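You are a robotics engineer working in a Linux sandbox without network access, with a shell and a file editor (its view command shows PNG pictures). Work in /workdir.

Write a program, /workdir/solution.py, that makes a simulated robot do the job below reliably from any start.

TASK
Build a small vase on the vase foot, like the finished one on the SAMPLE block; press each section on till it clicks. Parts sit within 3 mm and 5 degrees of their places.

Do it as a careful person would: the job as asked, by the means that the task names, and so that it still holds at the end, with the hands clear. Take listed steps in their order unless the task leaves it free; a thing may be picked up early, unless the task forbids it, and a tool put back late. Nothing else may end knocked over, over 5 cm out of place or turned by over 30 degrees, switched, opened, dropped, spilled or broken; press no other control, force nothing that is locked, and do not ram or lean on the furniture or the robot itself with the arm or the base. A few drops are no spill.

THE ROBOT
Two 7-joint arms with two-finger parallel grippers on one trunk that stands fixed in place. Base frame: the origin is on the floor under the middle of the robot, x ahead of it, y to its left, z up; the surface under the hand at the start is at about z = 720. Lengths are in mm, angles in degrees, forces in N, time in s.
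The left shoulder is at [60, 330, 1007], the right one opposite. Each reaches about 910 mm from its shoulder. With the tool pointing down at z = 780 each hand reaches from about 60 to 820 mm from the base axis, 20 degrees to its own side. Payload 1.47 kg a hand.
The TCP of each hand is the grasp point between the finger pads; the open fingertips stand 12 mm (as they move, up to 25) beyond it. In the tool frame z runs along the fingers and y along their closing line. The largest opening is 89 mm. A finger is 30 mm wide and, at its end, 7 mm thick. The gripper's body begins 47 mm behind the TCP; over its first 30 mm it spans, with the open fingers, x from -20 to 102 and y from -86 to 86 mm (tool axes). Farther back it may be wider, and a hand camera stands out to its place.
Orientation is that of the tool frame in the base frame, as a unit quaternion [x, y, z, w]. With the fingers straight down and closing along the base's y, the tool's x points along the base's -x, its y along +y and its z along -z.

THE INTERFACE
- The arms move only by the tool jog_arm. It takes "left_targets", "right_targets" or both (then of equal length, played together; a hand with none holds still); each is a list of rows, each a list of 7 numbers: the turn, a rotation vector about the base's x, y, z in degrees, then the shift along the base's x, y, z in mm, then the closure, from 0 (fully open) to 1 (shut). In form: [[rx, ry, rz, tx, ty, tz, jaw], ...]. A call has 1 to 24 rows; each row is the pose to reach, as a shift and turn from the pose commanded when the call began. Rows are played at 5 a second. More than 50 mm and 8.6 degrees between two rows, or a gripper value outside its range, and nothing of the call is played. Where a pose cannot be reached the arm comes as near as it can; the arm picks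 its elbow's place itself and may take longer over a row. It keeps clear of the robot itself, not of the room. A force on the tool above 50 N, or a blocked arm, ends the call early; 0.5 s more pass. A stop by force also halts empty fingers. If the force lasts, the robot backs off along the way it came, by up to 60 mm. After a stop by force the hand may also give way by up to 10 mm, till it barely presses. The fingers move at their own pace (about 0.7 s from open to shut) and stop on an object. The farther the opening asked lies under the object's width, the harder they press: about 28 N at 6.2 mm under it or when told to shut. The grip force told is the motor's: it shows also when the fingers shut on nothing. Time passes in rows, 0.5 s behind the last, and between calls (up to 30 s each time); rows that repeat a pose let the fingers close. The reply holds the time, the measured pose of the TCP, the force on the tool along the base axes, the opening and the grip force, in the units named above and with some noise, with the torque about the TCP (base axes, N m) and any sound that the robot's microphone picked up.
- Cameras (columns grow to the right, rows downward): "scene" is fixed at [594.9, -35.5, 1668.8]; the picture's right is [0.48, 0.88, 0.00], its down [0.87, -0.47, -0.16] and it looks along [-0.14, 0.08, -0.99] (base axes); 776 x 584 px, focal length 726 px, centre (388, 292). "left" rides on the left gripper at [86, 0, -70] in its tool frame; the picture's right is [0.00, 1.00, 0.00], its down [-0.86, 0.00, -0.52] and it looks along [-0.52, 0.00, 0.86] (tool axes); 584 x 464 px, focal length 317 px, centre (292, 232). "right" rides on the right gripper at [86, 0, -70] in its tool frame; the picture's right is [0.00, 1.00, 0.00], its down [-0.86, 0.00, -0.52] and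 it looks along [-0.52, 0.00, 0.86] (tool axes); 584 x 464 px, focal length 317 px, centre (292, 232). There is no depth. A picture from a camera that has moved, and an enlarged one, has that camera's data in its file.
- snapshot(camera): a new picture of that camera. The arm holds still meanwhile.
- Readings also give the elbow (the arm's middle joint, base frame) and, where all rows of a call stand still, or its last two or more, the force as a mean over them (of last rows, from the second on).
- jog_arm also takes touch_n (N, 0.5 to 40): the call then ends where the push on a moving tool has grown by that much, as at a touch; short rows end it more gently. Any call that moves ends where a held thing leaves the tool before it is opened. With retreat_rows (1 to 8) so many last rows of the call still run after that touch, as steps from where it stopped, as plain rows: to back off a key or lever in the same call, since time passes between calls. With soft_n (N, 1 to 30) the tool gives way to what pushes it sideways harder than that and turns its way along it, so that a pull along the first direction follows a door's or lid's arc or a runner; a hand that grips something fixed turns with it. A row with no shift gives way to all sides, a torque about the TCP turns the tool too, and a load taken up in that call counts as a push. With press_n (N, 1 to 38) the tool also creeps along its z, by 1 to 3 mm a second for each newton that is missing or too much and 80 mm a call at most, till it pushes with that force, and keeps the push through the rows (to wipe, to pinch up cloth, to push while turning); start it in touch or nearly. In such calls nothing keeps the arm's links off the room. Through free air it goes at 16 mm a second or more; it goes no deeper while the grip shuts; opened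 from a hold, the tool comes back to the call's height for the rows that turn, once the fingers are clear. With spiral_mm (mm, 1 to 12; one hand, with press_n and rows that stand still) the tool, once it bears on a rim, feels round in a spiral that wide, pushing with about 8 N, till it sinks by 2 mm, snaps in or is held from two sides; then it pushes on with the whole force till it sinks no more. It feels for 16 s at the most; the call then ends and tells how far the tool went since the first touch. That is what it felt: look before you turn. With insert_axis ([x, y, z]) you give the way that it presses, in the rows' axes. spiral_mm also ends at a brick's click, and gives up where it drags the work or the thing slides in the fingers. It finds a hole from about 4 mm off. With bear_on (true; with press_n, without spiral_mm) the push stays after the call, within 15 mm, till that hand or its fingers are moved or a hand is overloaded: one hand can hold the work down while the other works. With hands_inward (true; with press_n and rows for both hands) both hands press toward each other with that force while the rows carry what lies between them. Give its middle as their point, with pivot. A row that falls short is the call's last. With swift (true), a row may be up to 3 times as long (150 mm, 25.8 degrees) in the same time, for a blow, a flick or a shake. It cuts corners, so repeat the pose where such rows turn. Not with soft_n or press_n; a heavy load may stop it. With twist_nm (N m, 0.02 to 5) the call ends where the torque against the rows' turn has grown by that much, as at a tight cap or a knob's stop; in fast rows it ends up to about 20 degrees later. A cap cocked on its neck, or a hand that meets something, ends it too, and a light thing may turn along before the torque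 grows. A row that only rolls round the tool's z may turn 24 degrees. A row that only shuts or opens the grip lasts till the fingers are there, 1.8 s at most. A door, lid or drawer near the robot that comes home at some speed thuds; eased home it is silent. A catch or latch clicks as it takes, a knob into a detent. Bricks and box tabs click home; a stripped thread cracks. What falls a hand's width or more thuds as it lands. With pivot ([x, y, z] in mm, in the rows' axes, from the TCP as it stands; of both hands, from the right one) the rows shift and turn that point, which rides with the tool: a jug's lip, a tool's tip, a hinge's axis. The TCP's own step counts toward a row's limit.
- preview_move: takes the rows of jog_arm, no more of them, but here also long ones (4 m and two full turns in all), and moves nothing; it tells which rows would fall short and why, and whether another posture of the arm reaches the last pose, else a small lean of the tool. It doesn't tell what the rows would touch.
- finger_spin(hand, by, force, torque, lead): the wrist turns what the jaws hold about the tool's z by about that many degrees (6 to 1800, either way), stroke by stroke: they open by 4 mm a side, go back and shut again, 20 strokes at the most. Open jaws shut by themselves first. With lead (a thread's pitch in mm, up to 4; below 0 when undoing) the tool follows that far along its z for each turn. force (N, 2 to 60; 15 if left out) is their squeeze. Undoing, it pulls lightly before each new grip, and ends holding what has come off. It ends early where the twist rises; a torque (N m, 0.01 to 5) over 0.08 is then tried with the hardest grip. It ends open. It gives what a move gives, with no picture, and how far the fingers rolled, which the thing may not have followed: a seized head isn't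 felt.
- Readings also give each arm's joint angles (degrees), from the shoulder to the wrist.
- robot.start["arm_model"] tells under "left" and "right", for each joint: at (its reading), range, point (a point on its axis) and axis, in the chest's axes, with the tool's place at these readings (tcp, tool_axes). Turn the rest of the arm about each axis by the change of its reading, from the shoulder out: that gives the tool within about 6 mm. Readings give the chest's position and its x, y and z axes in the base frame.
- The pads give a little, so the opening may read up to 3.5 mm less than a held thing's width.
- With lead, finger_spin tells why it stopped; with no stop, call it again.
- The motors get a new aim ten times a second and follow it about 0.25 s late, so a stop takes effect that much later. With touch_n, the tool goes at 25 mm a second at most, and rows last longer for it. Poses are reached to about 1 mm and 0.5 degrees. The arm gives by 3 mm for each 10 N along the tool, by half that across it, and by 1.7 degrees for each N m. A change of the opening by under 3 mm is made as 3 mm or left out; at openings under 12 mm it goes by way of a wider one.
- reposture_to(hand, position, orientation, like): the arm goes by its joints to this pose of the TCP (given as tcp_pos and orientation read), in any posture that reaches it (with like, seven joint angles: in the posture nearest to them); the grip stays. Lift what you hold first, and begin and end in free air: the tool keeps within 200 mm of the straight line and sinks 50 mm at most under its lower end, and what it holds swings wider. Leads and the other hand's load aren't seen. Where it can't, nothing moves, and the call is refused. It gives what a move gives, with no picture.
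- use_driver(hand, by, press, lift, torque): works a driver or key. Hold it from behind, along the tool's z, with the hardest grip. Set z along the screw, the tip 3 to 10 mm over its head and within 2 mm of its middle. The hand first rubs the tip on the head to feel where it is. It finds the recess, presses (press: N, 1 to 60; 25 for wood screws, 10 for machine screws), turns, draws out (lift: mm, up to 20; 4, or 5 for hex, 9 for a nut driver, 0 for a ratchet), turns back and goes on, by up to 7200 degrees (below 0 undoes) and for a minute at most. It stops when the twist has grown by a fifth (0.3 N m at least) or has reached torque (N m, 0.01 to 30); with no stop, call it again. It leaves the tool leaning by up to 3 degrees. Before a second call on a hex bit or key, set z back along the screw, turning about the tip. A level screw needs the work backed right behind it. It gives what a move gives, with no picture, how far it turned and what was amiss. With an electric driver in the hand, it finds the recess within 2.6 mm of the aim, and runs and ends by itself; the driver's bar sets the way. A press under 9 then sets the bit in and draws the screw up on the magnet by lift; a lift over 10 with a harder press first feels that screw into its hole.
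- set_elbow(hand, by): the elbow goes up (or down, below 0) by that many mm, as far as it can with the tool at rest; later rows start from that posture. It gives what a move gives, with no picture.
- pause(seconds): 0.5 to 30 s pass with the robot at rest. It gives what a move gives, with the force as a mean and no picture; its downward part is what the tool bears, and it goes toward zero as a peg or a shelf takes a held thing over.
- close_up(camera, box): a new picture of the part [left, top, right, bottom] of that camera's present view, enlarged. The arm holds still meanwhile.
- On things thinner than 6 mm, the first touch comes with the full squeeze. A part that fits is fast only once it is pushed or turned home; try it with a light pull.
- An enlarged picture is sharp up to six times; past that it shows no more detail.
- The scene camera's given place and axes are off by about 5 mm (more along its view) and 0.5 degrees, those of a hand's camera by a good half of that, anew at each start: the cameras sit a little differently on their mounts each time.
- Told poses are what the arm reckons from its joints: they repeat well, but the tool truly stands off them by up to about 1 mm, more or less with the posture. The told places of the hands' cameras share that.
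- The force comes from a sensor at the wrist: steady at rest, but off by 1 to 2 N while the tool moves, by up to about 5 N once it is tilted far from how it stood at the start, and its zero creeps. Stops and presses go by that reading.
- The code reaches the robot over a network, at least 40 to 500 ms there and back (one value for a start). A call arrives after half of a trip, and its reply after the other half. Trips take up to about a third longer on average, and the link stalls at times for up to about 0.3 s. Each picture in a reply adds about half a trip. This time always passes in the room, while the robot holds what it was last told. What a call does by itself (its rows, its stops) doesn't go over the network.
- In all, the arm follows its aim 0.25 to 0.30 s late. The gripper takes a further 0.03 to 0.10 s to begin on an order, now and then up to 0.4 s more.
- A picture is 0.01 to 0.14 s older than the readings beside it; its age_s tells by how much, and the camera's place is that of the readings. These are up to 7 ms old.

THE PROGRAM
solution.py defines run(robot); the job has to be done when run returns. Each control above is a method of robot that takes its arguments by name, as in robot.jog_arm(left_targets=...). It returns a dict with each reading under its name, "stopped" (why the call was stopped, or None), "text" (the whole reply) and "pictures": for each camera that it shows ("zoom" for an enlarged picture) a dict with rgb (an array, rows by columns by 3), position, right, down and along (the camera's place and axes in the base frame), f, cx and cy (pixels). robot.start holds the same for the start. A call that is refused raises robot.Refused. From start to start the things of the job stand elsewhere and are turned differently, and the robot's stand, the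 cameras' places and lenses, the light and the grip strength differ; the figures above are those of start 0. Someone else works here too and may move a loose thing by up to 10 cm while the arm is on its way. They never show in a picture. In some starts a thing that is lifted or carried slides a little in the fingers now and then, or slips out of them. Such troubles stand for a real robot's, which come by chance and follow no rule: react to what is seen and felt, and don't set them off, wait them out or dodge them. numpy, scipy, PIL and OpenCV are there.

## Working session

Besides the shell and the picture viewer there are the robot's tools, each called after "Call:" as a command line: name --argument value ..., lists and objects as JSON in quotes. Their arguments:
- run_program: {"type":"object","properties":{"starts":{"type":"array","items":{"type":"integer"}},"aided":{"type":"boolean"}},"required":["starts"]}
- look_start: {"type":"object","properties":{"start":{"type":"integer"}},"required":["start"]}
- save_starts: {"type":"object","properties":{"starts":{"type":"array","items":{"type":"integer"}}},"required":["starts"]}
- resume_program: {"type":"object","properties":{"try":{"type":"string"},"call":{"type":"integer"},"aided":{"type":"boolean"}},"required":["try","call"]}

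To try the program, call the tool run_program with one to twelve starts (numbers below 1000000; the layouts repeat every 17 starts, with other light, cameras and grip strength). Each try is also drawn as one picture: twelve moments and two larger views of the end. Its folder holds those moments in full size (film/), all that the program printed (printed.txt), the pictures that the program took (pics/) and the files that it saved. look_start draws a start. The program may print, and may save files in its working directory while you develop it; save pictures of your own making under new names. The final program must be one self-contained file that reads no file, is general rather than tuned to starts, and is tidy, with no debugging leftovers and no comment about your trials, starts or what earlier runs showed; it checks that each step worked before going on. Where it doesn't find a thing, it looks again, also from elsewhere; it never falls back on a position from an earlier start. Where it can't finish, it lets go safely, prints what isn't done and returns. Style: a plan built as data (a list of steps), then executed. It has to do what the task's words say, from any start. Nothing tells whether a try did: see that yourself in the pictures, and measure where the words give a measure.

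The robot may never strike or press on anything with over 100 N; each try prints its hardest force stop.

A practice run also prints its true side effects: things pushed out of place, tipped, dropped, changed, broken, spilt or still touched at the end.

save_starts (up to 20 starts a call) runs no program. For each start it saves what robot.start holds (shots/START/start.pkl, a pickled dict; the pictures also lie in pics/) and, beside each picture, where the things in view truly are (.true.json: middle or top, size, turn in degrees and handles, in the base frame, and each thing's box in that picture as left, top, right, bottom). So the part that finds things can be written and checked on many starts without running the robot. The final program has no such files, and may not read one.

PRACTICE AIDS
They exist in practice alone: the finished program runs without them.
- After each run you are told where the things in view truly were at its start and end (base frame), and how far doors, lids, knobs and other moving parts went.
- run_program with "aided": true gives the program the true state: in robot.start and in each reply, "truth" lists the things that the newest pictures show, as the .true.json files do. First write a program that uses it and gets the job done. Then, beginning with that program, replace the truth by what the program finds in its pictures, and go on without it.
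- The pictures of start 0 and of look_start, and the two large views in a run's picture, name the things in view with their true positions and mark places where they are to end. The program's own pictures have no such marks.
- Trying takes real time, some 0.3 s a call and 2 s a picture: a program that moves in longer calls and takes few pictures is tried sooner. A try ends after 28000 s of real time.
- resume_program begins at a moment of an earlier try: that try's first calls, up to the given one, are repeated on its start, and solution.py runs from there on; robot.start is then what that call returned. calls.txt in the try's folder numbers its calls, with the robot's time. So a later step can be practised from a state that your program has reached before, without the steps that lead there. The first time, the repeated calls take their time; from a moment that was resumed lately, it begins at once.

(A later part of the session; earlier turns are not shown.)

Call:
run_program --starts '[60,62,67,71,72,73,74,75,76,77,78,80]' --aided true

```text
start 60: the program ran to its end; ended at 1122 s after 541 calls; force stops 0; side effects: none; picture: runs/026_start60/film.png
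truly, at the start (base frame, mm): vase foot middle [560.0, -169.0, 737.0], turned 64.0 degrees; lower belly cup middle [635.0, -223.0, 736.0], turned -128.0 degrees; belly ring middle [667.0, 65.0, 736.0], turned 99.0 degrees; shoulder ring middle [433.0, -227.0, 736.0], turned -126.0 degrees; neck cone middle [811.0, 123.0, 740.0], turned -115.0 degrees; neck collar middle [562.0, -35.0, 733.0], turned -37.0 degrees; neck bead middle [716.0, -25.0, 733.0], turned -144.0 degrees; throat tube middle [719.0, -97.0, 730.0], turned -10.0 degrees; fluted mouth middle [765.0, 201.0, 734.0], turned 27.0 degrees; hammer middle [764.0, -311.0, 736.0], turned -127.0 degrees; small sample vase middle [785.0, -120.0, 857.0], turned -135.0 degrees; sample block middle [785.0, -120.0, 734.0], turned -135.0 degrees
truly, at the end (base frame, mm): vase foot middle [561.0, -169.0, 737.0], turned 64.0 degrees; lower belly cup middle [561.0, -169.0, 761.0], turned -86.0 degrees; belly ring middle [561.0, -169.0, 785.0], turned 78.0 degrees; shoulder ring middle [561.0, -169.0, 809.0], turned -132.0 degrees; neck cone middle [561.0, -169.0, 837.0], turned 157.0 degrees; neck collar middle [561.0, -169.0, 862.0], turned 90.0 degrees; neck bead middle [561.0, -169.0, 880.0], turned 123.0 degrees; throat tube middle [561.0, -169.0, 900.0], turned 113.0 degrees; fluted mouth middle [561.0, -169.0, 922.0], turned 9.0 degrees
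put on the lower belly cup: the right hand stopped short: INJECTED slip
put on the lower belly cup: the shoulder ring is not where it seemed to be
put on the shoulder ring: the right hand stopped short: INJECTED slip
put on the neck collar: the right hand stopped short: INJECTED slip
put on the neck bead: the right hand stopped short: INJECTED slip
put on the fluted mouth: the left hand stopped short: INJECTED slip
The vase is built; every section clicked.

start 62: the program ran to its end; ended at 828 s after 458 calls; force stops 0; side effects: none; picture: runs/026_start62/film.png
truly, at the start (base frame, mm): vase foot middle [463.0, -189.0, 737.0], turned -151.0 degrees; lower belly cup middle [407.0, -91.0, 736.0], turned -12.0 degrees; belly ring middle [634.0, -68.0, 736.0], turned 39.0 degrees; shoulder ring middle [599.0, -165.0, 736.0], turned -171.0 degrees; neck cone middle [712.0, 34.0, 740.0], turned -32.0 degrees; neck collar middle [487.0, -71.0, 733.0], turned -78.0 degrees; neck bead middle [527.0, -31.0, 733.0], turned 95.0 degrees; throat tube middle [503.0, -299.0, 730.0], turned -98.0 degrees; fluted mouth middle [630.0, 108.0, 734.0], turned 123.0 degrees; small sample vase middle [714.0, -120.0, 857.0], turned -135.0 degrees; hammer middle [693.0, -311.0, 736.0], turned -127.0 degrees
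truly, at the end (base frame, mm): vase foot middle [465.0, -191.0, 737.0], turned -152.0 degrees; lower belly cup middle [465.0, -191.0, 762.0], turned -13.0 degrees; belly ring middle [465.0, -191.0, 785.0], turned 65.0 degrees; shoulder ring middle [465.0, -191.0, 809.0], turned 118.0 degrees; neck cone middle [465.0, -191.0, 837.0], turned -60.0 degrees; neck collar middle [465.0, -191.0, 863.0], turned -106.0 degrees; neck bead middle [465.0, -191.0, 880.0], turned 82.0 degrees; throat tube middle [465.0, -191.0, 901.0], turned 79.0 degrees; fluted mouth middle [465.0, -191.0, 922.0], turned 121.0 degrees
put on the neck cone: the left hand stopped short: INJECTED slip
put on the neck collar: the left hand stopped short: INJECTED slip
put on the fluted mouth: the right hand stopped short: INJECTED slip
The vase is built; every section clicked.

start 67: the program ran to its end; ended at 957 s after 499 calls; force stops 0; side effects: none; picture: runs/026_start67/film.png
truly, at the start (base frame, mm): vase foot middle [688.0, -162.0, 737.0], turned 80.0 degrees; lower belly cup middle [598.0, -8.0, 736.0], turned 16.0 degrees; belly ring middle [629.0, 140.0, 736.0], turned -88.0 degrees; shoulder ring middle [564.0, -98.0, 736.0], turned 65.0 degrees; neck cone middle [515.0, -20.0, 740.0], turned -85.0 degrees; neck collar middle [451.0, -134.0, 733.0], turned -166.0 degrees; neck bead middle [476.0, 91.0, 733.0], turned 156.0 degrees; throat tube middle [541.0, 65.0, 730.0], turned -107.0 degrees; fluted mouth middle [398.0, -30.0, 734.0], turned 36.0 degrees; small sample vase middle [690.0, 20.0, 857.0], turned -90.0 degrees; sample block middle [690.0, 20.0, 734.0], turned -90.0 degrees; hammer middle [810.0, -130.0, 736.0], turned -82.0 degrees
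truly, at the end (base frame, mm): vase foot middle [689.0, -162.0, 737.0], turned 80.0 degrees; lower belly cup middle [689.0, -162.0, 762.0], turned 129.0 degrees; belly ring middle [689.0, -162.0, 785.0], turned -142.0 degrees; shoulder ring middle [689.0, -162.0, 809.0], turned 56.0 degrees; neck cone middle [689.0, -162.0, 837.0], turned 170.0 degrees; neck collar middle [689.0, -162.0, 863.0], turned -178.0 degrees; neck bead middle [689.0, -162.0, 880.0], turned 124.0 degrees; throat tube middle [689.0, -162.0, 901.0], turned -105.0 degrees; fluted mouth middle [689.0, -162.0, 922.0], turned 8.0 degrees
put on the lower belly cup: the right hand stopped short: INJECTED slip
put on the neck cone: the right hand stopped short: stopped in row 5 (right hand): the held thing left the tool; the commanded pose is now the measured one
put on the neck cone: the right hand stopped short: INJECTED slip
put on the neck cone: the vase is not where it seemed to be
The vase is built; every section clicked.

start 71: the program ran to its end; ended at 1071 s after 508 calls; force stops 0; side effects: none; picture: runs/026_start71/film.png
truly, at the start (base frame, mm): vase foot middle [335.0, 202.0, 737.0], turned 174.0 degrees; lower belly cup middle [343.0, 101.0, 736.0], turned -47.0 degrees; belly ring middle [324.0, 584.0, 736.0], turned 140.0 degrees; shoulder ring middle [434.0, 189.0, 736.0], turned 170.0 degrees; neck cone middle [314.0, 297.0, 740.0], turned -105.0 degrees; neck collar middle [392.0, 416.0, 733.0], turned -98.0 degrees; neck bead middle [344.0, 505.0, 733.0], turned -21.0 degrees; throat tube middle [420.0, 272.0, 730.0], turned 46.0 degrees; fluted mouth middle [301.0, 387.0, 734.0], turned -40.0 degrees; small sample vase middle [490.0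, 370.0, 857.0], turned -90.0 degrees; sample block middle [490.0, 370.0, 734.0], turned -90.0 degrees; spanner middle [570.0, 500.0, 725.0], turned -85.0 degrees; hammer middle [610.0, 220.0, 736.0], turned -82.0 degrees; dot punch middle [714.0, 580.0, 789.0], turned -90.0 degrees; ring punch middle [714.0, 460.0, 790.0], turned -90.0 degrees
truly, at the end (base frame, mm): vase foot middle [336.0, 202.0, 737.0], turned 173.0 degrees; belly ring middle [336.0, 202.0, 785.0], turned 72.0 degrees; shoulder ring middle [336.0, 202.0, 809.0], turned -99.0 degrees; neck cone middle [336.0, 202.0, 837.0], turned 4.0 degrees; neck collar middle [336.0, 202.0, 862.0], turned -112.0 degrees; neck bead middle [336.0, 202.0, 880.0], turned 140.0 degrees; throat tube middle [336.0, 202.0, 900.0], turned 96.0 degrees; fluted mouth middle [336.0, 202.0, 922.0], turned -77.0 degrees
put on the shoulder ring: the right hand stopped short: INJECTED slip
put on the neck cone: the right hand stopped short: INJECTED slip
put on the neck collar: the left hand stopped short: INJECTED slip
put on the neck bead: the left hand stopped short: INJECTED slip
The vase is built; every section clicked.

start 72: the program ran to its end; ended at 934 s after 508 calls; force stops 0; side effects: none; picture: runs/026_start72/film.png
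truly, at the start (base frame, mm): vase foot middle [757.0, -33.0, 737.0], turned 9.0 degrees; lower belly cup middle [492.0, -58.0, 736.0], turned -94.0 degrees; belly ring middle [678.0, 86.0, 736.0], turned -113.0 degrees; shoulder ring middle [482.0, -200.0, 736.0], turned 47.0 degrees; neck cone middle [561.0, 9.0, 740.0], turned 38.0 degrees; neck collar middle [467.0, -333.0, 733.0], turned -33.0 degrees; neck bead middle [638.0, -74.0, 733.0], turned -166.0 degrees; throat tube middle [542.0, -144.0, 730.0], turned 96.0 degrees; fluted mouth middle [586.0, -193.0, 734.0], turned -58.0 degrees; small sample vase middle [714.0, -191.0, 857.0], turned -135.0 degrees; sample block middle [714.0, -191.0, 734.0], turned -135.0 degrees; hammer middle [693.0, -382.0, 736.0], turned -127.0 degrees
truly, at the end (base frame, mm): vase foot middle [758.0, -33.0, 737.0], turned 9.0 degrees; lower belly cup middle [758.0, -33.0, 761.0], turned -4.0 degrees; belly ring middle [758.0, -33.0, 785.0], turned -87.0 degrees; shoulder ring middle [758.0, -33.0, 809.0], turned 45.0 degrees; neck cone middle [758.0, -33.0, 837.0], turned 73.0 degrees; neck bead middle [758.0, -33.0, 880.0], turned -108.0 degrees; throat tube middle [758.0, -33.0, 900.0], turned 123.0 degrees; fluted mouth middle [758.0, -33.0, 922.0], turned 10.0 degrees
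put on the lower belly cup: the right hand stopped short: INJECTED slip
put on the belly ring: the right hand stopped short: INJECTED slip
put on the shoulder ring: the right hand stopped short: INJECTED slip
put on the neck cone: the right hand stopped short: INJECTED slip
put on the neck cone: the right hand stopped short: stopped in row 6 (right hand): the held thing left the tool; the commanded pose is now the measured one
The vase is built; every section clicked.

start 73: the program ran to its end; ended at 890 s after 498 calls; force stops 0; side effects: none; picture: runs/026_start73/film.png
truly, at the start (base frame, mm): vase foot middle [524.0, -66.0, 737.0], turned -9.0 degrees; lower belly cup middle [429.0, -19.0, 736.0], turned 154.0 degrees; belly ring middle [591.0, 114.0, 736.0], turned -34.0 degrees; shoulder ring middle [452.0, -182.0, 736.0], turned 52.0 degrees; neck cone middle [716.0, 323.0, 740.0], turned 52.0 degrees; neck collar middle [598.0, 29.0, 733.0], turned 58.0 degrees; neck bead middle [484.0, 189.0, 733.0], turned -151.0 degrees; throat tube middle [404.0, -93.0, 730.0], turned -158.0 degrees; fluted mouth middle [501.0, 67.0, 734.0], turned 109.0 degrees; small sample vase middle [679.0, -14.0, 857.0], turned -135.0 degrees; hammer middle [658.0, -205.0, 736.0], turned -127.0 degrees; sample block middle [679.0, -14.0, 734.0], turned -135.0 degrees
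truly, at the end (base frame, mm): vase foot middle [524.0, -66.0, 737.0], turned -9.0 degrees; lower belly cup middle [524.0, -66.0, 762.0], turned 144.0 degrees; belly ring middle [524.0, -66.0, 785.0], turned -154.0 degrees; shoulder ring middle [524.0, -66.0, 809.0], turned 64.0 degrees; neck cone middle [524.0, -66.0, 837.0], turned -117.0 degrees; neck collar middle [524.0, -66.0, 863.0], turned 92.0 degrees; neck bead middle [524.0, -66.0, 880.0], turned -176.0 degrees; throat tube middle [524.0, -66.0, 901.0], turned 149.0 degrees; fluted mouth middle [524.0, -66.0, 922.0], turned -145.0 degrees
put on the belly ring: the right hand stopped short: INJECTED slip
put on the neck cone: the left hand stopped short: INJECTED slip
put on the neck bead: the right hand stopped short: INJECTED slip
put on the throat tube: the left hand stopped short: INJECTED slip
put on the fluted mouth: the right hand stopped short: INJECTED slip
put on the fluted mouth: the vase is not where it seemed to be
The vase is built; every section clicked.

start 74: the program ran to its end; ended at 2670 s after 522 calls; force stops 0; side effects: bud belly on the floor; picture: runs/026_start74/film.png
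truly, at the start (base frame, mm): vase foot middle [353.0, -83.0, 737.0], turned 153.0 degrees; lower belly cup middle [465.0, -168.0, 736.0], turned 175.0 degrees; belly ring middle [645.0, 16.0, 736.0], turned -139.0 degrees; shoulder ring middle [515.0, -247.0, 736.0], turned -31.0 degrees; neck cone middle [724.0, 96.0, 740.0], turned 9.0 degrees; neck collar middle [430.0, -279.0, 733.0], turned -180.0 degrees; neck bead middle [589.0, -146.0, 733.0], turned -64.0 degrees; throat tube middle [374.0, -207.0, 730.0], turned -157.0 degrees; fluted mouth middle [742.0, -39.0, 734.0], turned 73.0 degrees; small sample vase middle [679.0, -155.0, 857.0], turned -135.0 degrees; sample block middle [679.0, -155.0, 734.0], turned -135.0 degrees; hammer middle [658.0, -346.0, 736.0], turned -127.0 degrees
truly, at the end (base frame, mm): vase foot middle [353.0, -83.0, 737.0], turned 153.0 degrees; lower belly cup middle [353.0, -83.0, 762.0], turned 171.0 degrees; belly ring middle [252.0, 285.0, 16.0], turned 94.0 degrees; shoulder ring middle [515.0, -247.0, 736.0], turned -31.0 degrees; neck cone middle [724.0, 96.0, 740.0], turned 9.0 degrees; neck collar middle [430.0, -279.0, 733.0], turned -180.0 degrees; neck bead middle [589.0, -146.0, 733.0], turned -64.0 degrees; throat tube middle [374.0, -207.0, 730.0], turned -157.0 degrees; fluted mouth middle [742.0, -39.0, 734.0], turned 73.0 degrees
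put on the belly ring: the left hand stopped short: INJECTED slip
put on the belly ring: the belly ring is not where it seemed to be
put on the belly ring: the belly ring is not where it seemed to be
put on the belly ring: the belly ring is not where it seemed to be
put on the belly ring: the belly ring is not where it seemed to be
put on the belly ring: the belly ring is not where it seemed to be
put on the belly ring: the belly ring is not where it seemed to be
put on the belly ring: the belly ring is nowhere to be seen
Not done: put on the belly ring; press home the belly ring; put on the shoulder ring; press home the shoulder ring; put on the neck cone; press home the neck cone; put on the neck collar; press home the neck collar; put on the neck bead; press home the neck bead; put on the throat tube; press home the throat tube; put on the fluted mouth; press home the fluted mouth

start 75: the program ran to its end; ended at 718 s after 421 calls; force stops 0; side effects: none; picture: runs/026_start75/film.png
truly, at the start (base frame, mm): vase foot middle [568.0, -88.0, 737.0], turned -39.0 degrees; lower belly cup middle [483.0, -32.0, 736.0], turned -119.0 degrees; belly ring middle [638.0, -16.0, 736.0], turned 128.0 degrees; shoulder ring middle [596.0, -209.0, 736.0], turned -46.0 degrees; neck cone middle [663.0, 112.0, 740.0], turned -8.0 degrees; neck collar middle [551.0, 77.0, 733.0], turned -117.0 degrees; neck bead middle [750.0, 92.0, 733.0], turned -29.0 degrees; throat tube middle [642.0, -105.0, 730.0], turned 131.0 degrees; fluted mouth middle [757.0, 258.0, 734.0], turned 177.0 degrees; small sample vase middle [785.0, -49.0, 857.0], turned -135.0 degrees; hammer middle [764.0, -240.0, 736.0], turned -127.0 degrees; sample block middle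 [785.0, -49.0, 734.0], turned -135.0 degrees
truly, at the end (base frame, mm): vase foot middle [569.0, -88.0, 737.0], turned -39.0 degrees; lower belly cup middle [569.0, -88.0, 762.0], turned -116.0 degrees; belly ring middle [569.0, -88.0, 785.0], turned -173.0 degrees; shoulder ring middle [569.0, -88.0, 809.0], turned -4.0 degrees; neck cone middle [569.0, -88.0, 837.0], turned -17.0 degrees; neck collar middle [569.0, -88.0, 863.0], turned -132.0 degrees; neck bead middle [569.0, -88.0, 880.0], turned -20.0 degrees; throat tube middle [569.0, -88.0, 901.0], turned -153.0 degrees; fluted mouth middle [569.0, -88.0, 922.0], turned 148.0 degrees
put on the belly ring: the left hand stopped short: INJECTED slip
put on the neck cone: the left hand stopped short: stopped in row 5 (left hand): the held thing left the tool; the commanded pose is now the measured one
put on the fluted mouth: the left hand stopped short: INJECTED slip
The vase is built; every section clicked.

start 76: the program ran to its end; ended at 985 s after 520 calls; force stops 0; side effects: none; picture: runs/026_start76/film.png
truly, at the start (base frame, mm): vase foot middle [550.0, 45.0, 737.0], turned -157.0 degrees; lower belly cup middle [396.0, -6.0, 736.0], turned 92.0 degrees; belly ring middle [642.0, 155.0, 736.0], turned -24.0 degrees; shoulder ring middle [393.0, -171.0, 736.0], turned 90.0 degrees; neck cone middle [469.0, 86.0, 740.0], turned -91.0 degrees; neck collar middle [550.0, -154.0, 733.0], turned -135.0 degrees; neck bead middle [589.0, -40.0, 733.0], turned -29.0 degrees; throat tube middle [411.0, -82.0, 730.0], turned 105.0 degrees; fluted mouth middle [521.0, 167.0, 734.0], turned -123.0 degrees; small sample vase middle [714.0, -49.0, 857.0], turned -135.0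 degrees; sample block middle [714.0, -49.0, 734.0], turned -135.0 degrees; hammer middle [693.0, -240.0, 736.0], turned -127.0 degrees
truly, at the end (base frame, mm): vase foot middle [551.0, 45.0, 737.0], turned -157.0 degrees; lower belly cup middle [551.0, 45.0, 762.0], turned 92.0 degrees; belly ring middle [551.0, 45.0, 785.0], turned -37.0 degrees; shoulder ring middle [551.0, 45.0, 809.0], turned 109.0 degrees; neck cone middle [551.0, 45.0, 837.0], turned -175.0 degrees; neck collar middle [551.0, 45.0, 863.0], turned -145.0 degrees; neck bead middle [551.0, 45.0, 880.0], turned 50.0 degrees; throat tube middle [551.0, 45.0, 901.0], turned -171.0 degrees; fluted mouth middle [551.0, 45.0, 922.0], turned -134.0 degrees
put on the shoulder ring: the left hand stopped short: INJECTED slip
put on the shoulder ring: the shoulder ring is not where it seemed to be
put on the shoulder ring: the right hand stopped short: stopped in row 4 (right hand): the held thing left the tool; the commanded pose is now the measured one
put on the shoulder ring: the right hand stopped short: stopped in row 5 (right hand): the held thing left the tool; the commanded pose is now the measured one
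put on the neck collar: the right hand stopped short: INJECTED slip
put on the throat tube: the left hand stopped short: INJECTED slip
put on the throat tube: the right hand stopped short: stopped in row 17 (right hand): the held thing left the tool; the commanded pose is now the measured one
put on the throat tube: the right hand stopped short: stopped in row 11 (right hand): the held thing left the tool; the commanded pose is now the measured one
The vase is built; every section clicked.

start 77: the program ran to its end; ended at 833 s after 438 calls; force stops 0; side effects: none; picture: runs/026_start77/film.png
truly, at the start (base frame, mm): vase foot middle [560.0, -169.0, 737.0], turned 64.0 degrees; lower belly cup middle [635.0, -223.0, 736.0], turned -128.0 degrees; belly ring middle [667.0, 65.0, 736.0], turned 99.0 degrees; shoulder ring middle [433.0, -227.0, 736.0], turned -126.0 degrees; neck cone middle [811.0, 123.0, 740.0], turned -115.0 degrees; neck collar middle [562.0, -35.0, 733.0], turned -37.0 degrees; neck bead middle [716.0, -25.0, 733.0], turned -144.0 degrees; throat tube middle [719.0, -97.0, 730.0], turned -10.0 degrees; fluted mouth middle [765.0, 201.0, 734.0], turned 27.0 degrees
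truly, at the end (base frame, mm): vase foot middle [562.0, -169.0, 737.0], turned 64.0 degrees; lower belly cup middle [562.0, -169.0, 762.0], turned -121.0 degrees; belly ring middle [562.0, -169.0, 785.0], turned 23.0 degrees; shoulder ring middle [562.0, -169.0, 809.0], turned -116.0 degrees; neck cone middle [562.0, -169.0, 837.0], turned -159.0 degrees; neck collar middle [562.0, -169.0, 863.0], turned -51.0 degrees; neck bead middle [562.0, -169.0, 880.0], turned -149.0 degrees; throat tube middle [562.0, -169.0, 901.0], turned 47.0 degrees; fluted mouth middle [562.0, -169.0, 922.0], turned -131.0 degrees
put on the neck bead: the right hand stopped short: INJECTED slip
put on the fluted mouth: the left hand stopped short: INJECTED slip
put on the fluted mouth: no hand can get a grip on the fluted mouth
The vase is built; every section clicked.

start 78: the program ran to its end; ended at 1109 s after 476 calls; force stops 3, the hardest at 70 N; side effects: none; picture: runs/026_start78/film.png
truly, at the start (base frame, mm): vase foot middle [528.0, -54.0, 737.0], turned -5.0 degrees; lower belly cup middle [344.0, -84.0, 736.0], turned -12.0 degrees; belly ring middle [782.0, 123.0, 736.0], turned -133.0 degrees; shoulder ring middle [651.0, 13.0, 736.0], turned -109.0 degrees; neck cone middle [697.0, 157.0, 740.0], turned -43.0 degrees; neck collar middle [463.0, -240.0, 733.0], turned -81.0 degrees; neck bead middle [495.0, 35.0, 733.0], turned -89.0 degrees; throat tube middle [459.0, -106.0, 730.0], turned 91.0 degrees; fluted mouth middle [580.0, 163.0, 734.0], turned -9.0 degrees; small sample vase middle [714.0, -49.0, 857.0], turned -135.0 degrees; sample block middle [714.0, -49.0, 734.0], turned -135.0 degrees; hammer middle [693.0,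 -240.0, 736.0], turned -127.0 degrees; marker pen middle [792.0, -325.0, 729.0], turned -120.0 degrees; spanner middle [863.0, -14.0, 725.0], turned -130.0 degrees; ring punch middle [936.0, -144.0, 790.0], turned -135.0 degrees; punch block middle [976.0, -99.0, 746.0], turned -135.0 degrees
truly, at the end (base frame, mm): vase foot middle [474.0, -82.0, 737.0], turned 55.0 degrees; lower belly cup middle [489.0, -79.0, 762.0], turned 73.0 degrees; belly ring middle [430.0, -110.0, 750.0], turned -32.0 degrees; shoulder ring middle [407.0, -112.0, 743.0], turned -72.0 degrees; neck cone middle [380.0, -113.0, 735.0], turned -102.0 degrees; neck collar middle [501.0, -110.0, 733.0], turned -74.0 degrees; neck bead middle [495.0, 35.0, 733.0], turned -89.0 degrees; throat tube middle [443.0, -155.0, 730.0], turned -167.0 degrees; fluted mouth middle [580.0, 163.0, 734.0], turned -9.0 degrees
put on the lower belly cup: the left hand stopped short: INJECTED slip
put on the lower belly cup: the fingers did not close on the lower belly cup
put on the belly ring: the left hand stopped short: INJECTED slip
put on the shoulder ring: the left hand stopped short: INJECTED slip
put on the neck collar: the left hand stopped short: INJECTED slip
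put on the neck collar: the neck collar is not where it seemed to be
put on the neck collar: the neck collar is not where it seemed to be
put on the neck collar: the neck collar is not where it seemed to be
put on the neck collar: the neck collar is not where it seemed to be
put on the neck collar: the vase is not where it seemed to be
put on the neck collar: the right hand stopped short: stopped in row 10 (right hand): the force on the tool passed its limit at 64 N (the readings are from after the stop); the commanded pose is now the measured one
put on the neck collar: the right hand stopped short: stopped in row 5 (right hand): the force on the tool passed its limit at 70 N (the readings are from after the stop); the commanded pose is now the measured one
take the hands clear: the right hand stopped short: stopped in row 4 (right hand): the force on the tool passed its limit at 67 N (the readings are from after the stop); the commanded pose is now the measured one
Not done: put on the neck collar; press home the neck collar; put on the neck bead; press home the neck bead; put on the throat tube; press home the throat tube; put on the fluted mouth; press home the fluted mouth

start 80: the program ran to its end; ended at 656 s after 383 calls; force stops 1, the hardest at 50 N; side effects: none; picture: runs/026_start80/film.png
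truly, at the start (base frame, mm): vase foot middle [377.0, 345.0, 737.0], turned -4.0 degrees; lower belly cup middle [282.0, 124.0, 736.0], turned 158.0 degrees; belly ring middle [391.0, 449.0, 736.0], turned -22.0 degrees; shoulder ring middle [414.0, 134.0, 736.0], turned -160.0 degrees; neck cone middle [291.0, 345.0, 740.0], turned -26.0 degrees; neck collar middle [362.0, 220.0, 733.0], turned -48.0 degrees; neck bead middle [362.0, 599.0, 733.0], turned -8.0 degrees; throat tube middle [427.0, 238.0, 730.0], turned -82.0 degrees; fluted mouth middle [295.0, 465.0, 734.0], turned -21.0 degrees; small sample vase middle [540.0, 370.0, 857.0], turned -90.0 degrees; hammer middle [660.0, 220.0, 736.0], turned -82.0 degrees; sample block middle [540.0, 370.0, 734.0], turned -90.0 degrees; spanner middle [620.0, 500.0, 725.0], turned -85.0 degrees
truly, at the end (base frame, mm): vase foot middle [379.0, 346.0, 737.0], turned -4.0 degrees; belly ring middle [379.0, 346.0, 785.0], turned -41.0 degrees; shoulder ring middle [379.0, 346.0, 809.0], turned -74.0 degrees; neck cone middle [379.0, 346.0, 837.0], turned -125.0 degrees; neck collar middle [379.0, 346.0, 863.0], turned -104.0 degrees; neck bead middle [379.0, 346.0, 880.0], turned -46.0 degrees; throat tube middle [379.0, 346.0, 901.0], turned -71.0 degrees; fluted mouth middle [379.0, 346.0, 922.0], turned -48.0 degrees
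put on the lower belly cup: the lower belly cup is not where it seemed to be
put on the shoulder ring: the left hand stopped short: INJECTED slip
put on the neck cone: the left hand stopped short: INJECTED slip
The vase is built; every section clicked.
```

```bash
cd /workdir; awk '/INJECT neck collar/{f=1} f' runs/026_start78/log.txt | grep -v "   found" | sed -E 's/ +/ /g; s/; the commanded.*//' | cut -c1-250 | head -90
```

```text
[914s c397] INJECT neck collar [ 435.11 -182.17 778.19]
put on the neck collar: the left hand stopped short: INJECTED slip
[914s c397] ===== put on the neck collar 1
[914s c397] recover 0.0 [ 436.2 -182.9 824.3] [ 435.11 -182.17 778.19]
[926s c404] stack 0.95
[926s c410] search neck collar [((0.61), ([529., -68., 870.]), 0), ((0.53), ([529., -68., 870.]), 0)]
[926s c410] CHECK neck collar true [497.0, -108.0, 733.0] 0 seen (([532., -69., 870.]), 0)
[926s c410] survey [] {'fluted mouth': (([580., 162., 734.]), 0), 'neck bead': (([494., 35., 733.]), 0), 'throat tube': (([ 459., -107., 730.]), 86), 'neck collar': (([532., -69., 870.]), 0)} [529.02 -54.04 720. ]
[926s c410] choose 2.13 ('right', ([531.88, -68.52, 900.58, 28.99, 0. ])) -0.37 None
[952s c412] sight neck collar [529.37 -53.45 836.22] [ -2.51 15.08 -21.38] 0.25 [] cover 0.89 #55
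put on the neck collar: the neck collar is not where it seemed to be
[952s c412] ===== put on the neck collar 2
[957s c415] stack 0.95
[957s c421] search neck collar [((0.61), ([529., -68., 870.]), 0), ((0.53), ([529., -68., 870.]), 0)]
[957s c421] CHECK neck collar true [497.0, -108.0, 733.0] 0 seen (([532., -69., 870.]), 0)
[957s c421] survey [] {'fluted mouth': (([580., 162., 734.]), 0), 'neck bead': (([494., 35., 733.]), 0), 'throat tube': (([ 459., -107., 730.]), 86), 'neck collar': (([532., -69., 870.]), 0)} [529.02 -54.04 720. ]
[957s c421] choose 3.13 ('left', ([531.88, -68.52, 900.58, -40.18, 0. ])) 0.63 None
[982s c423] sight neck collar [534.86 -63.88 854.69] [ 2.98 4.64 -2.91] 0.2 [] cover 0.91 #56
put on the neck collar: the neck collar is not where it seemed to be
[982s c423] ===== put on the neck collar 3
[988s c426] stack 0.95
[988s c432] search neck collar [((0.61), ([529., -68., 870.]), 0), ((0.53), ([529., -68., 870.]), 0)]
[988s c432] CHECK neck collar true [497.0, -108.0, 733.0] 0 seen (([532., -69., 870.]), 0)
[988s c432] survey [] {'fluted mouth': (([580., 162., 734.]), 0), 'neck bead': (([494., 35., 733.]), 0), 'throat tube': (([ 459., -107., 730.]), 86), 'neck collar': (([532., -69., 870.]), 0)} [529.02 -54.04 720. ]
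[988s c432] choose 3.13 ('right', ([531.88, -68.52, 900.58, 28.99, 0. ])) 0.63 None
[1013s c434] sight neck collar [529.8 -53.87 836.05] [ -2.08 14.66 -21.55] 0.22 [] cover 0.97 #57
put on the neck collar: the neck collar is not where it seemed to be
[1013s c434] ===== put on the neck collar 4
[1018s c437] stack 0.95
[1018s c443] search neck collar [((0.61), ([529., -68., 870.]), 0), ((0.53), ([529., -68., 870.]), 0)]
[1018s c443] CHECK neck collar true [497.0, -108.0, 733.0] 0 seen (([532., -69., 870.]), 0)
[1018s c443] survey [] {'fluted mouth': (([580., 162., 734.]), 0), 'neck bead': (([494., 35., 733.]), 0), 'throat tube': (([ 459., -107., 730.]), 86), 'neck collar': (([532., -69., 870.]), 0)} [529.02 -54.03 720. ]
[1018s c443] choose 6.13 ('left', ([531.88, -68.52, 900.58, -40.18, 0. ])) 3.63 None
[1041s c445] sight neck collar [529.93 -55.48 837.22] [ -1.95 13.05 -20.38] 0.22 [] cover 0.97 #58
put on the neck collar: the neck collar is not where it seemed to be
[1041s c445] ===== put on the neck collar 5
[1047s c448] stack 0.95
[1047s c454] search neck collar [((0.61), ([529., -68., 870.]), 0), ((0.53), ([529., -68., 870.]), 0)]
[1047s c454] CHECK neck collar true [497.0, -108.0, 733.0] 0 seen (([532., -69., 870.]), 0)
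[1047s c454] survey [] {'fluted mouth': (([580., 162., 734.]), 0), 'neck bead': (([494., 35., 733.]), 0), 'throat tube': (([ 459., -107., 730.]), 86), 'neck collar': (([532., -69., 870.]), 0)} [529.02 -54.03 720. ]
[1047s c454] choose 6.13 ('right', ([531.88, -68.52, 900.58, 28.99, 0. ])) 3.63 None
[1070s c456] sight neck collar [528.21 -53.85 839.98] [ -3.68 14.67 -17.62] 0.4 [] cover 0.83 #59
[1073s c458] sight neck collar [528.17 -53.07 836.25] [-0.04 0.78 -3.73] 0.19 [] cover 0.86 #60
[1073s c458] both [529.32 -53.57 860.29] [-0.08 0.18 -0.01] [ 0.07 -0.01 1. ] 0.25 0.19 TRUE [497.0, -108.0, 733.0] 0
[1077s c460] down [ 0.01 0.11 -0.22] [0.1 0.6 0.4] None
[1078s c461] grip 14.5 14.48 [ 0.11 -0.09 -0.12] [ 0.6 -0.3 0.3] 28.1
[1080s c462] yaw 30.47 [528.03 -55.3 913.38 30.47 3.52]
[1082s c464] load [ 1.2 0.09 -1.16] [ 0.07 -0.03 0.01] 0.11 [(0.36), (0.37)] 14.5 #61 TRUE [497.0, -108.0, 733.0] 0
[1082s c465] sight neck cone [533.16 -35.92 719.63] [ 4.15 18.11 -0.37] 0.04 [] cover 0.0 #62
put on the neck collar: the vase is not where it seemed to be
[1082s c465] ===== put on the neck collar 6
[1082s c465] recover 14.5 [475.6 -86.4 923.1] [477.67 -84.72 880.55]
[1085s c466] set down 12.61 [ 375.58 -107.92 762.46 140.97 8. ]
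 !! c467 jog_arm pop stopped in row 10 (right hand): the force on the tool passed its limit at 64 N (the readings are from after the stop)
put on the neck collar: the right hand stopped short: stopped in row 10 (right hand): the force on the tool passed its limit at 64 N (the readings are from after the stop)
[1088s c467] ===== put on the neck collar 7
[1088s c467] recover 14.5 [439.3 -84.8 893.2] [440.55 -79.64 850.9 ]
[1090s c468] set down 12.61 [ 375.58 -107.92 762.46 140.97 8. ]
 !! c469 jog_arm pop stopped in row 5 (right hand): the force on the tool passed its limit at 70 N (the readings are from after the stop)
put on the neck collar: the right hand stopped short: stopped in row 5 (right hand): the force on the tool passed its limit at 70 N (the readings are from after the stop)
[1092s c469] ===== take the hands clear 0
[1092s c469] recover 14.5 [435.2 -88.2 890.9] [435.39 -81.93 848.74]
[1094s c470] set down 12.61 [ 375.58 -107.92 762.46 140.97 8. ]
 !! c471 jog_arm None stopped in row 4 (right hand): the force on the tool passed its limit at 67 N (the readings are from after the stop)
take the hands clear: the right hand stopped short: stopped in row 4 (right hand): the force on the tool passed its limit at 67 N (the readings are from after the stop)
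[1095s c471] ===== take the hands clear 1
[1095s c471] recover 0.0 [433.2 -89.6 895.3] [432.32 -83.68 853.09]
Not done: put on the neck collar; press home the neck collar; put on the neck bead; press home the neck bead; put on the throat tube; press home the throat tube; put on the fluted mouth; press home the fluted mouth
```

View /workdir/runs/026_start78/film.png

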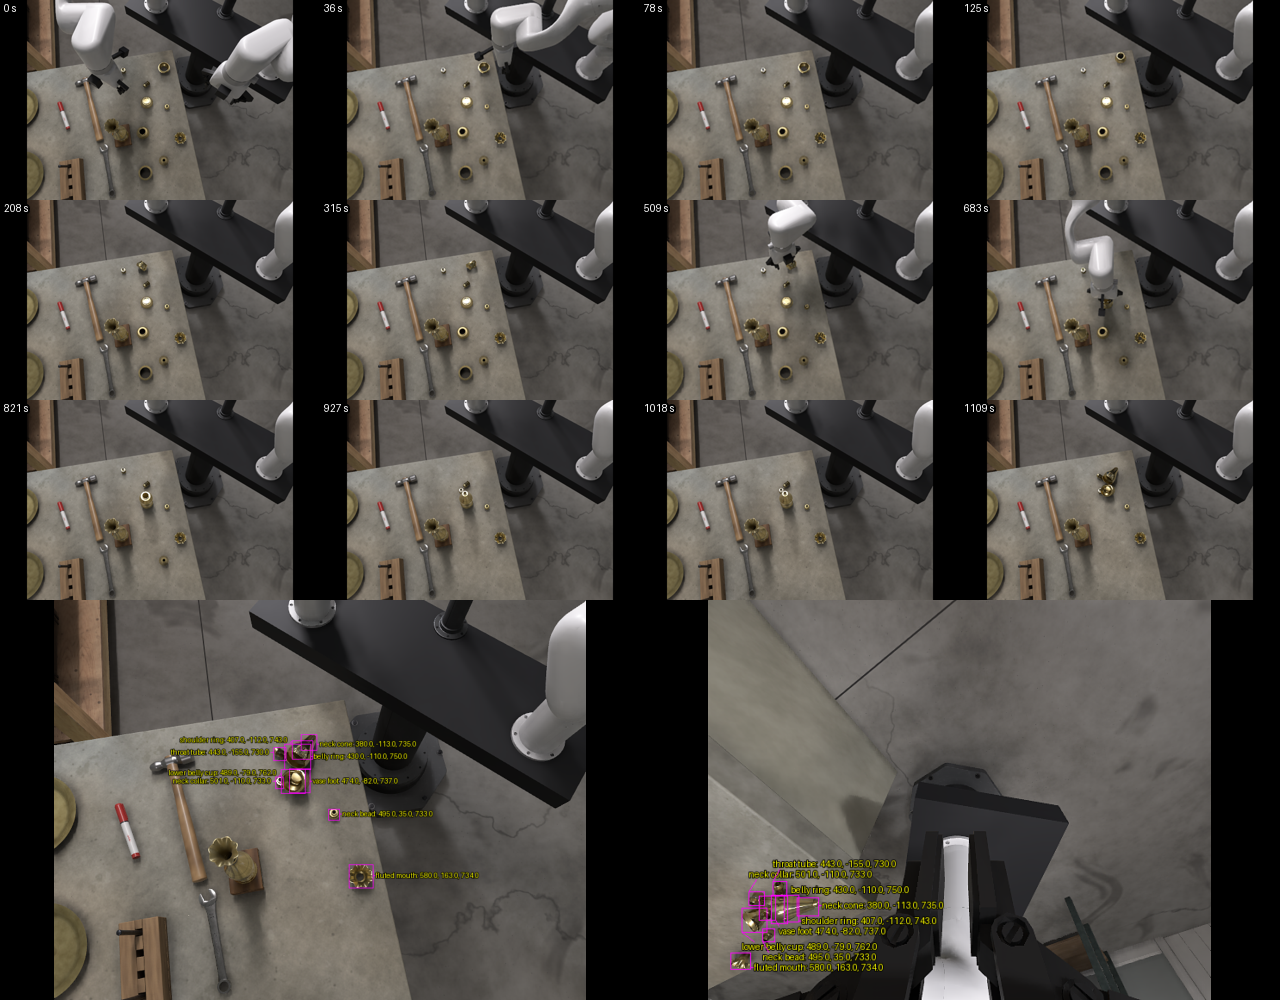

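```bash
cd /workdir && f(){ grep -v "   found" $1 | sed -E 's/ +/ /g; s/; the commanded.*//; s/survey.*\}/survey/' | cut -c1-200; }; echo "## 80"; f runs/026_start80/log.txt | grep -B8 -A5 "passed its limit"; echo "## 80b";  f runs/026_start80/log.txt | grep -B4 -A6 "not where it seemed"; echo "## 77"; f runs/026_start77/log.txt | grep -B12 -A22 "no hand can"; echo "## 67"; f runs/026_start67/log.txt | grep -B6 -A4 "vase is not where"; echo "## 73"; f runs/026_start73/log.txt | grep -B6 -A4 "vase is not where"; echo "## 60";  f runs/026_start60/log.txt | grep -B6 -A4 "not where"
```

```text
## 80
[149s c82] ===== put on the belly ring 0
[152s c85] stack 1.19
[152s c92] survey [378.68 345.58 720. ]
[152s c92] choose 2.01 ('left', ([391.11, 450.51, 767.17, 20. , 0. ])) -0.49 None
[164s c94] sight belly ring [390.41 448.22 719.72] [-0.69 -2.29 -0.28] 0.57 [] cover 0.54 #17
[166s c96] sight belly ring [390.57 448.41 719.75] [ 0.07 0.17 -0.25] 0.55 [] cover 0.73 #18
[166s c96] both [390.42 448.35 751.21] [ 0.02 0.08 -0.03] [0. 0. 1.] 0.55 0.55 TRUE [391.0, 449.0, 736.0] 0
[170s c98] down [0.08 0.15 0.13] [ 0. 0. -0.2] None
 !! c99 jog_arm None stopped in row 1 (left hand): the force on the tool passed its limit at 50 N (the readings are from after the stop)
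[171s c99] grip 45.6 47.3 [-0.12 -0.05 0.13] [-0.1 -0.3 0.4] 27.6
[172s c100] yaw 2.8 [378.56 345.54 836.79 2.8 -0.02]
[175s c102] load [0.34 0.15 1.86] [ 0. -0. 0.] 0.12 [(0.53)] 45.6 #19 TRUE [344.0, 345.0, 843.0] 0
[175s c103] sight lower belly cup [377.81 344.93 719.78] [-0.88 -0.65 -0.22] 0.56 [] cover 0.98 #20
[177s c105] load [-0.05 -0.03 -0.02] [-0. 0. 0.] 0.52 [(0.52)] 45.6 #21 TRUE [379.0, 344.0, 806.0] 0
## 80b
[64s c44] survey [376.97 347.19 720. ]
[64s c44] choose 2.74 ('left', ([280.96, 123.15, 766.13, -43.11, 0. ])) 0.24 None
[80s c46] sight lower belly cup [281.69 123.67 719.2 ] [ 0.74 0.52 -0.8 ] 0.6 [] cover 0.78 #9
[82s c48] sight lower belly cup [282.54 119.48 719.89] [ 0.55 -3.73 -0.11] 0.01 [] cover 0.0 #10
put on the lower belly cup: the lower belly cup is not where it seemed to be
[82s c48] ===== put on the lower belly cup 1
[89s c52] stack 1.06
[89s c60] search lower belly cup [((0.66), ([310., 41., 736.]), 0), ((0.59), ([310., 41., 736.]), 0)]
[89s c60] CHECK lower belly cup true [310.0, 38.0, 736.0] 0 seen (([310., 37., 736.]), 0)
[89s c60] survey [377.42 347.22 720. ]
[89s c60] choose 3.08 ('left', ([309.97, 36.64, 766.13, -49.57, 0. ])) 0.58 None
## 77
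[723s c386] grip 49.0 50.0 [ 0.13 -0.72 0.09] [-0.5 0.2 0.3] 27.6
[724s c387] yaw -44.92 [ 560.32 -169.05 963.69 -44.92 12.12]
[730s c389] INJECT fluted mouth [571.95 -81.53 773.41]
put on the fluted mouth: the left hand stopped short: INJECTED slip
[730s c389] ===== put on the fluted mouth 1
[730s c389] recover 0.0 [570.8 -80.8 809.1] [571.95 -81.53 773.41]
[742s c396] stack 0.91
[742s c398] search fluted mouth [((0.54), ([ 904., -531., 736.]), 62), ((0.49), ([ 933., -515., 736.]), 62)]
[742s c398] CHECK fluted mouth true [591.0, -24.0, 736.0] 63 seen (([ 908., -530., 736.]), 62)
[742s c398] survey [ 561.37 -169.98 720. ]
[742s c398] choose inf None inf None
[742s c398] choose inf None inf None
put on the fluted mouth: no hand can get a grip on the fluted mouth
[742s c398] ===== put on the fluted mouth 2
[742s c400] stack 0.9
[742s c402] search fluted mouth [((0.4), ([587., -25., 736.]), 62), ((0.37), ([593., -15., 745.]), 91)]
[742s c402] CHECK fluted mouth true [591.0, -24.0, 736.0] 63 seen (([591., -25., 736.]), 62)
[742s c402] survey [ 561.38 -169.97 720. ]
[742s c402] choose 2.3 ('right', ([586.49, -13.52, 749.99, 112.58, 0. ])) -0.2 None
[772s c405] sight fluted mouth [595.98 -35.38 728.88] [ 0.32 0.19 -0.64] 0.43 [] cover 0.91 #68
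[774s c407] sight fluted mouth [595.59 -35.18 729.63] [-0.21 -0.03 0.11] 0.52 [] cover 0.88 #69
[774s c407] both [586.74 -12.96 742.22] [-0.04 -0.01 -0. ] [-0.33 0.82 0.46] 0.43 0.53 TRUE [591.0, -24.0, 736.0] 63
[780s c409] down [-0.04 -0.04 0.1 ] [-0.8 -0.2 0.1] None
[781s c410] grip 47.9 50.0 [-0.04 -0.04 0.4 ] [-0.9 -0.5 -0.1] 28.1
[783s c411] yaw -27.3 [ 554.87 -166.56 958.82 -27.3 62.14]
[790s c414] load [ 0.27 0.08 -0.04] [0.01 0. 0.02] 0.47 [(0.59)] 47.9 #70 TRUE [593.0, -186.0, 982.0] 1
[790s c415] sight throat tube [ 561.52 -167.95 719.67] [ 0.14 2.03 -0.33] 0.31 [] cover 0.14 #71
[792s c417] load [-0.18 -0. 0.24] [-0. -0. -0.] 0.53 [(0.54)] 47.9 #72 TRUE [562.0, -169.0, 942.0] 1
[792s c418] sight throat tube [ 561.37 -168.96 719.16] [-0.12 -1.01 -0.84] 0.2 [] cover 0.16 #73
[792s c418] both [ 561.16 -168.91 916.02] [-0.29 -0.81 0.03] [-0. -0. 1.] 0.14 0.41 TRUE [562.0, -169.0, 901.0] 0
[795s c419] over [ 0.36 -0.16 -0.2 ] [-0.4 -0.1 -0.3] [ 22.4 2.2 12.9 134.4 -89.7 52.9 129.5]
[799s c420] entered 7.08 [ 0.26 -0.26 -9.6 ] [ 0.1 -0.2 1.4] True None
[799s c420] ===== press home the fluted mouth 0
[806s c424] sight fluted mouth [ 561.54 -169.44 720.72] [ 0.05 -1.5 0.72] 0.41 [] cover 0.93 #74
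[808s c426] sight fluted mouth [ 562.27 -168.82 721.67] [0.8 0.66 1.67] 0.38 [] cover 0.86 #75
## 67
[625s c313] both [ 689.08 -161.42 824.73] [0.25 0.85 0.26] [0. 0. 1.] 0.2 0.24 TRUE [688.0, -162.0, 809.0] 0
[627s c314] over [ 0.25 -0.02 -0.08] [-0.1 -0.4 0.3] [ 82.7 90.3 -64. 62.4 -62.7 48.6 142.5]
[630s c315] entered 0.39 [ 0.25 -0.12 -2.78] [0.5 0.1 1.1] True None
[632s c316] entered 0.59 [ 0.55 0.18 -3.18] [0.5 0.4 1.1] True None
[635s c319] load [ 0.28 0. -0.96] [-0.01 0. 0.03] 0.45 [(0.51)] 14.4 #53 TRUE [723.0, -158.0, 898.0] 2
[635s c320] sight shoulder ring [ 688.36 -162.65 720. ] [ 0.05 -0.03 0. ] 0.0 [] cover 0.0 #54
put on the neck cone: the vase is not where it seemed to be
[635s c320] ===== put on the neck cone 3
[635s c320] recover 14.4 [ 702.6 -160.7 922.8] [ 721.86 -158.47 877.17]
[638s c321] set down 5.0 [524.87 -41.32 747.91 -24.34 2. ]
[648s c324] put [-0.57 -0.08 -0.21] [ 0.2 -0.3 0.7] stopped in row 15 (left hand): the force on the tool changed by as much as was asked
## 73
[783s c444] both [ 453.92 -121.98 742.39] [0.06 0.04 0.04] [-0.08 -0.88 0.47] 0.49 0.64 TRUE [455.0, -110.0, 736.0] 63
[789s c446] down [ 0.33 0.31 -0.2 ] [-0.2 -0.5 0.1] None
[790s c447] grip 47.5 50.0 [0.33 0.31 0. ] [-0.3 -0.6 0.1] 27.7
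[792s c448] yaw 4.45 [517.16 -67.01 959.74 4.45 50.3 ]
[797s c450] load [ 0.58 0.47 -0.68] [ 0.01 -0. 0.01] 0.39 [(0.56)] 47.5 #71 TRUE [464.0, -72.0, 981.0] 1
[797s c451] sight throat tube [522.6 -66.31 722.44] [-0.76 0.18 2.44] 0.24 [] cover 0.96 #72
put on the fluted mouth: the vase is not where it seemed to be
[797s c451] ===== put on the fluted mouth 2
[797s c451] recover 47.5 [456.9 -72.5 999.5] [462.98 -72.38 968.64]
[799s c452] set down 3.7 [546.86 88.2 749.99 -11.78 -10. ]
[812s c455] put [0.04 0.1 0.71] [ 0.1 -0.1 0.4] stopped in row 15 (left hand): the force on the tool changed by as much as was asked
## 60
[103s c70] CHECK lower belly cup true [628.0, -301.0, 736.0] 180 seen (([ 627., -301., 736.]), 180)
[103s c70] survey [ 560.78 -170.06 720. ]
[103s c70] choose inf None 20.72 ('left', 'girth', ([ 623.72, -299.04, 748.72, -33.06, 44. ]), None, None)
[145s c74] sight shoulder ring [ 432.89 -226.57 721.09] [-1.78 1.61 1.09] 0.53 [] cover 0.81 #11
[150s c76] sight shoulder ring [ 434.01 -227.86 721.21] [ 1.43 -1.7 1.21] 0.54 [] cover 0.68 #12
[152s c78] sight shoulder ring [ 452.7 -224.85 710.55] [20.12 1.31 -9.45] 0.02 [] cover 0.0 #13
put on the lower belly cup: the shoulder ring is not where it seemed to be
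[152s c78] ===== put on the lower belly cup 2
[165s c83] stack 1.19
[165s c91] search lower belly cup [((0.63), ([ 642., -295., 736.]), 180), ((0.55), ([ 642., -295., 736.]), 180)]
[165s c91] CHECK lower belly cup true [628.0, -301.0, 736.0] 180 seen (([ 627., -301., 736.]), 180)
```

```bash
cd /workdir && f(){ grep -v "   found" $1 | sed -E 's/ +/ /g; s/; the commanded.*//; s/survey.*\}/survey/' | cut -c1-200; }; echo "## 78"; f runs/026_start78/log.txt | awk '/INJECT lower/{f=1} /put on the belly ring 0/{f=0} f' | grep -E "CHECK|choose|down|grip|put|shoved|!!"; echo "## 74"; f runs/026_start74/log.txt | grep -B8 -A12 "INJECT belly"; echo; cat runs/026_start*/log.txt | grep "sight" | awk '{for(i=1;i<=NF;i++) if($i=="cover") print $(i+1), $3,$4,$5,$6}' | grep -E "^0\.[0-3]" | sort | awk '{print $1,$3,$4}' | uniq -c | head -40
```

```text
## 78
put on the lower belly cup: the left hand stopped short: INJECTED slip
[114s c59] ===== put on the lower belly cup 1
[125s c75] CHECK lower belly cup true [305.0, -131.0, 736.0] 180 seen (([ 305., -132., 736.]), 180)
[125s c75] choose inf None 28.53 ('left', 'girth', ([ 304.83, -130.95, 748.82, -62.03, -30. ]), None, None)
[176s c82] down [0.82 0.08 0.49] [ 0. 0.8 -0.1] None
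[178s c83] grip 55.2 55.5 [ 0.82 -0.12 0.69] [ 0. 0.9 -0.2] 27.7
[180s c84] set down 25.59 [ 384.73 -165.97 753.42 -10.9 38. ]
[195s c87] put [ 0.27 -0.03 1.58] [-0.1 -1. -0.2] stopped in row 14 (left hand): the force on the tool changed by as much as was asked
[208s c105] CHECK lower belly cup true [396.0, -174.0, 748.0] 111 seen (([ 396., -174., 749.]), 112)
[208s c105] choose inf None 8.34 ('left', 'girth', ([ 404.7 , -174.76, 752.51, -6.48, -12. ]), None, None)
[280s c113] down [-0.26 0.22 -0.02] [ 0.5 -0.2 0.1] None
[281s c114] grip 53.2 55.5 [-0.26 0.12 -0.22] [0.4 0.1 0.1] 27.3
[283s c115] set down 6.3 [ 366.21 -142.35 753. -116.83 30. ]
[299s c118] put [ 0.19 -0.35 -1. ] [ 0.8 -1.1 0.8] stopped in row 16 (left hand): the force on the tool changed by as much as was asked
[315s c135] CHECK lower belly cup true [367.0, -140.0, 742.0] 69 seen (([ 368., -141., 743.]), 68)
[315s c135] choose 3.25 ('left', ([ 356.66, -164.1 , 763.44, -116.15, 0. ])) -3.25 None
[367s c142] down [-0.19 -0.03 -0.21] [ 0. -0.3 0.1] None
[369s c143] grip 47.5 50.0 [-0.09 0.17 0.19] [-0.2 -0.2 -0.1] 27.4
put on the lower belly cup: the fingers did not close on the lower belly cup
[369s c143] ===== put on the lower belly cup 2
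[384s c160] CHECK lower belly cup true [367.0, -139.0, 742.0] 69 seen (([ 368., -140., 743.]), 68)
[384s c160] choose 8.91 ('right', ([ 357.06, -163.11, 763.5 , -115.92, 1.76])) 6.41 None
[468s c193] CHECK lower belly cup true [367.0, -139.0, 742.0] 69 seen (([ 368., -140., 743.]), 68)
[468s c193] choose 7.41 ('right', ([ 357.06, -163.1 , 763.5 , -115.92, 1.76])) 4.91 None
[517s c199] down [0.02 0.31 0.26] [0.3 0.3 0.1] None
[519s c200] grip 48.0 50.0 [0.12 0.31 0.46] [0.2 0.3 0.2] 27.7
 !! c214 jog_arm snap None
## 74
[160s c82] sight belly ring [644.67 15.48 719.62] [-1.03 1.51 -0.38] 0.55 [] cover 0.47 #15
[162s c84] sight belly ring [644.88 15.35 719.41] [ 0.17 -0.08 -0.59] 0.55 [] cover 0.74 #16
[162s c84] both [644.72 15.44 750.87] [ 0.04 -0.03 -0.04] [0. 0. 1.] 0.54 0.54 TRUE [645.0, 16.0, 736.0] 0
[166s c86] down [ 0.08 -0.14 0.13] [-0.3 0.1 0.4] None
[168s c87] grip 45.8 47.3 [ 0.18 -0.24 0.53] [-0.3 0. 0.2] 28.0
[170s c88] yaw -54.69 [352.82 -83.57 837.53 -54.69 0.08]
 !! c89 jog_arm thud None
 !! c90 jog_arm thud None
[176s c90] INJECT belly ring [341.66 -33.37 796.87]
put on the belly ring: the left hand stopped short: INJECTED slip
[176s c90] ===== put on the belly ring 1
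[176s c90] recover 0.0 [341.8 -33.7 845.4] [341.66 -33.37 796.87]
[192s c98] stack 1.26
[192s c106] search belly ring []
[192s c106] CHECK belly ring true [252.0, 285.0, 16.0] 180 seen None
[192s c106] survey [352.73 -83.26 720. ]
[242s c108] sight belly ring [356.08 -85.35 766.51] [ 3.35 -2.1 -2.64] 0.2 [] cover 0.71 #17
[254s c111] lookout right [ 356.98 -33.02 1080. 45. 25. ]
[254s c113] search belly ring []
[284s c117] lookout left [ 356.98 33.02 1080. -45. 25. ]
[284s c119] search belly ring []

      1 0.0 belly ring
      1 0.0 lower belly
      1 0.0 neck cone
      3 0.0 shoulder ring
      1 0.11 throat tube
      1 0.12 throat tube
      1 0.13 throat tube
      1 0.14 throat tube
      1 0.16 belly ring
      1 0.16 throat tube
      1 0.18 throat tube
      1 0.2 belly ring
      1 0.24 throat tube
      1 0.27 belly ring
      1 0.27 throat tube
      1 0.3 belly ring
      1 0.32 belly ring
```

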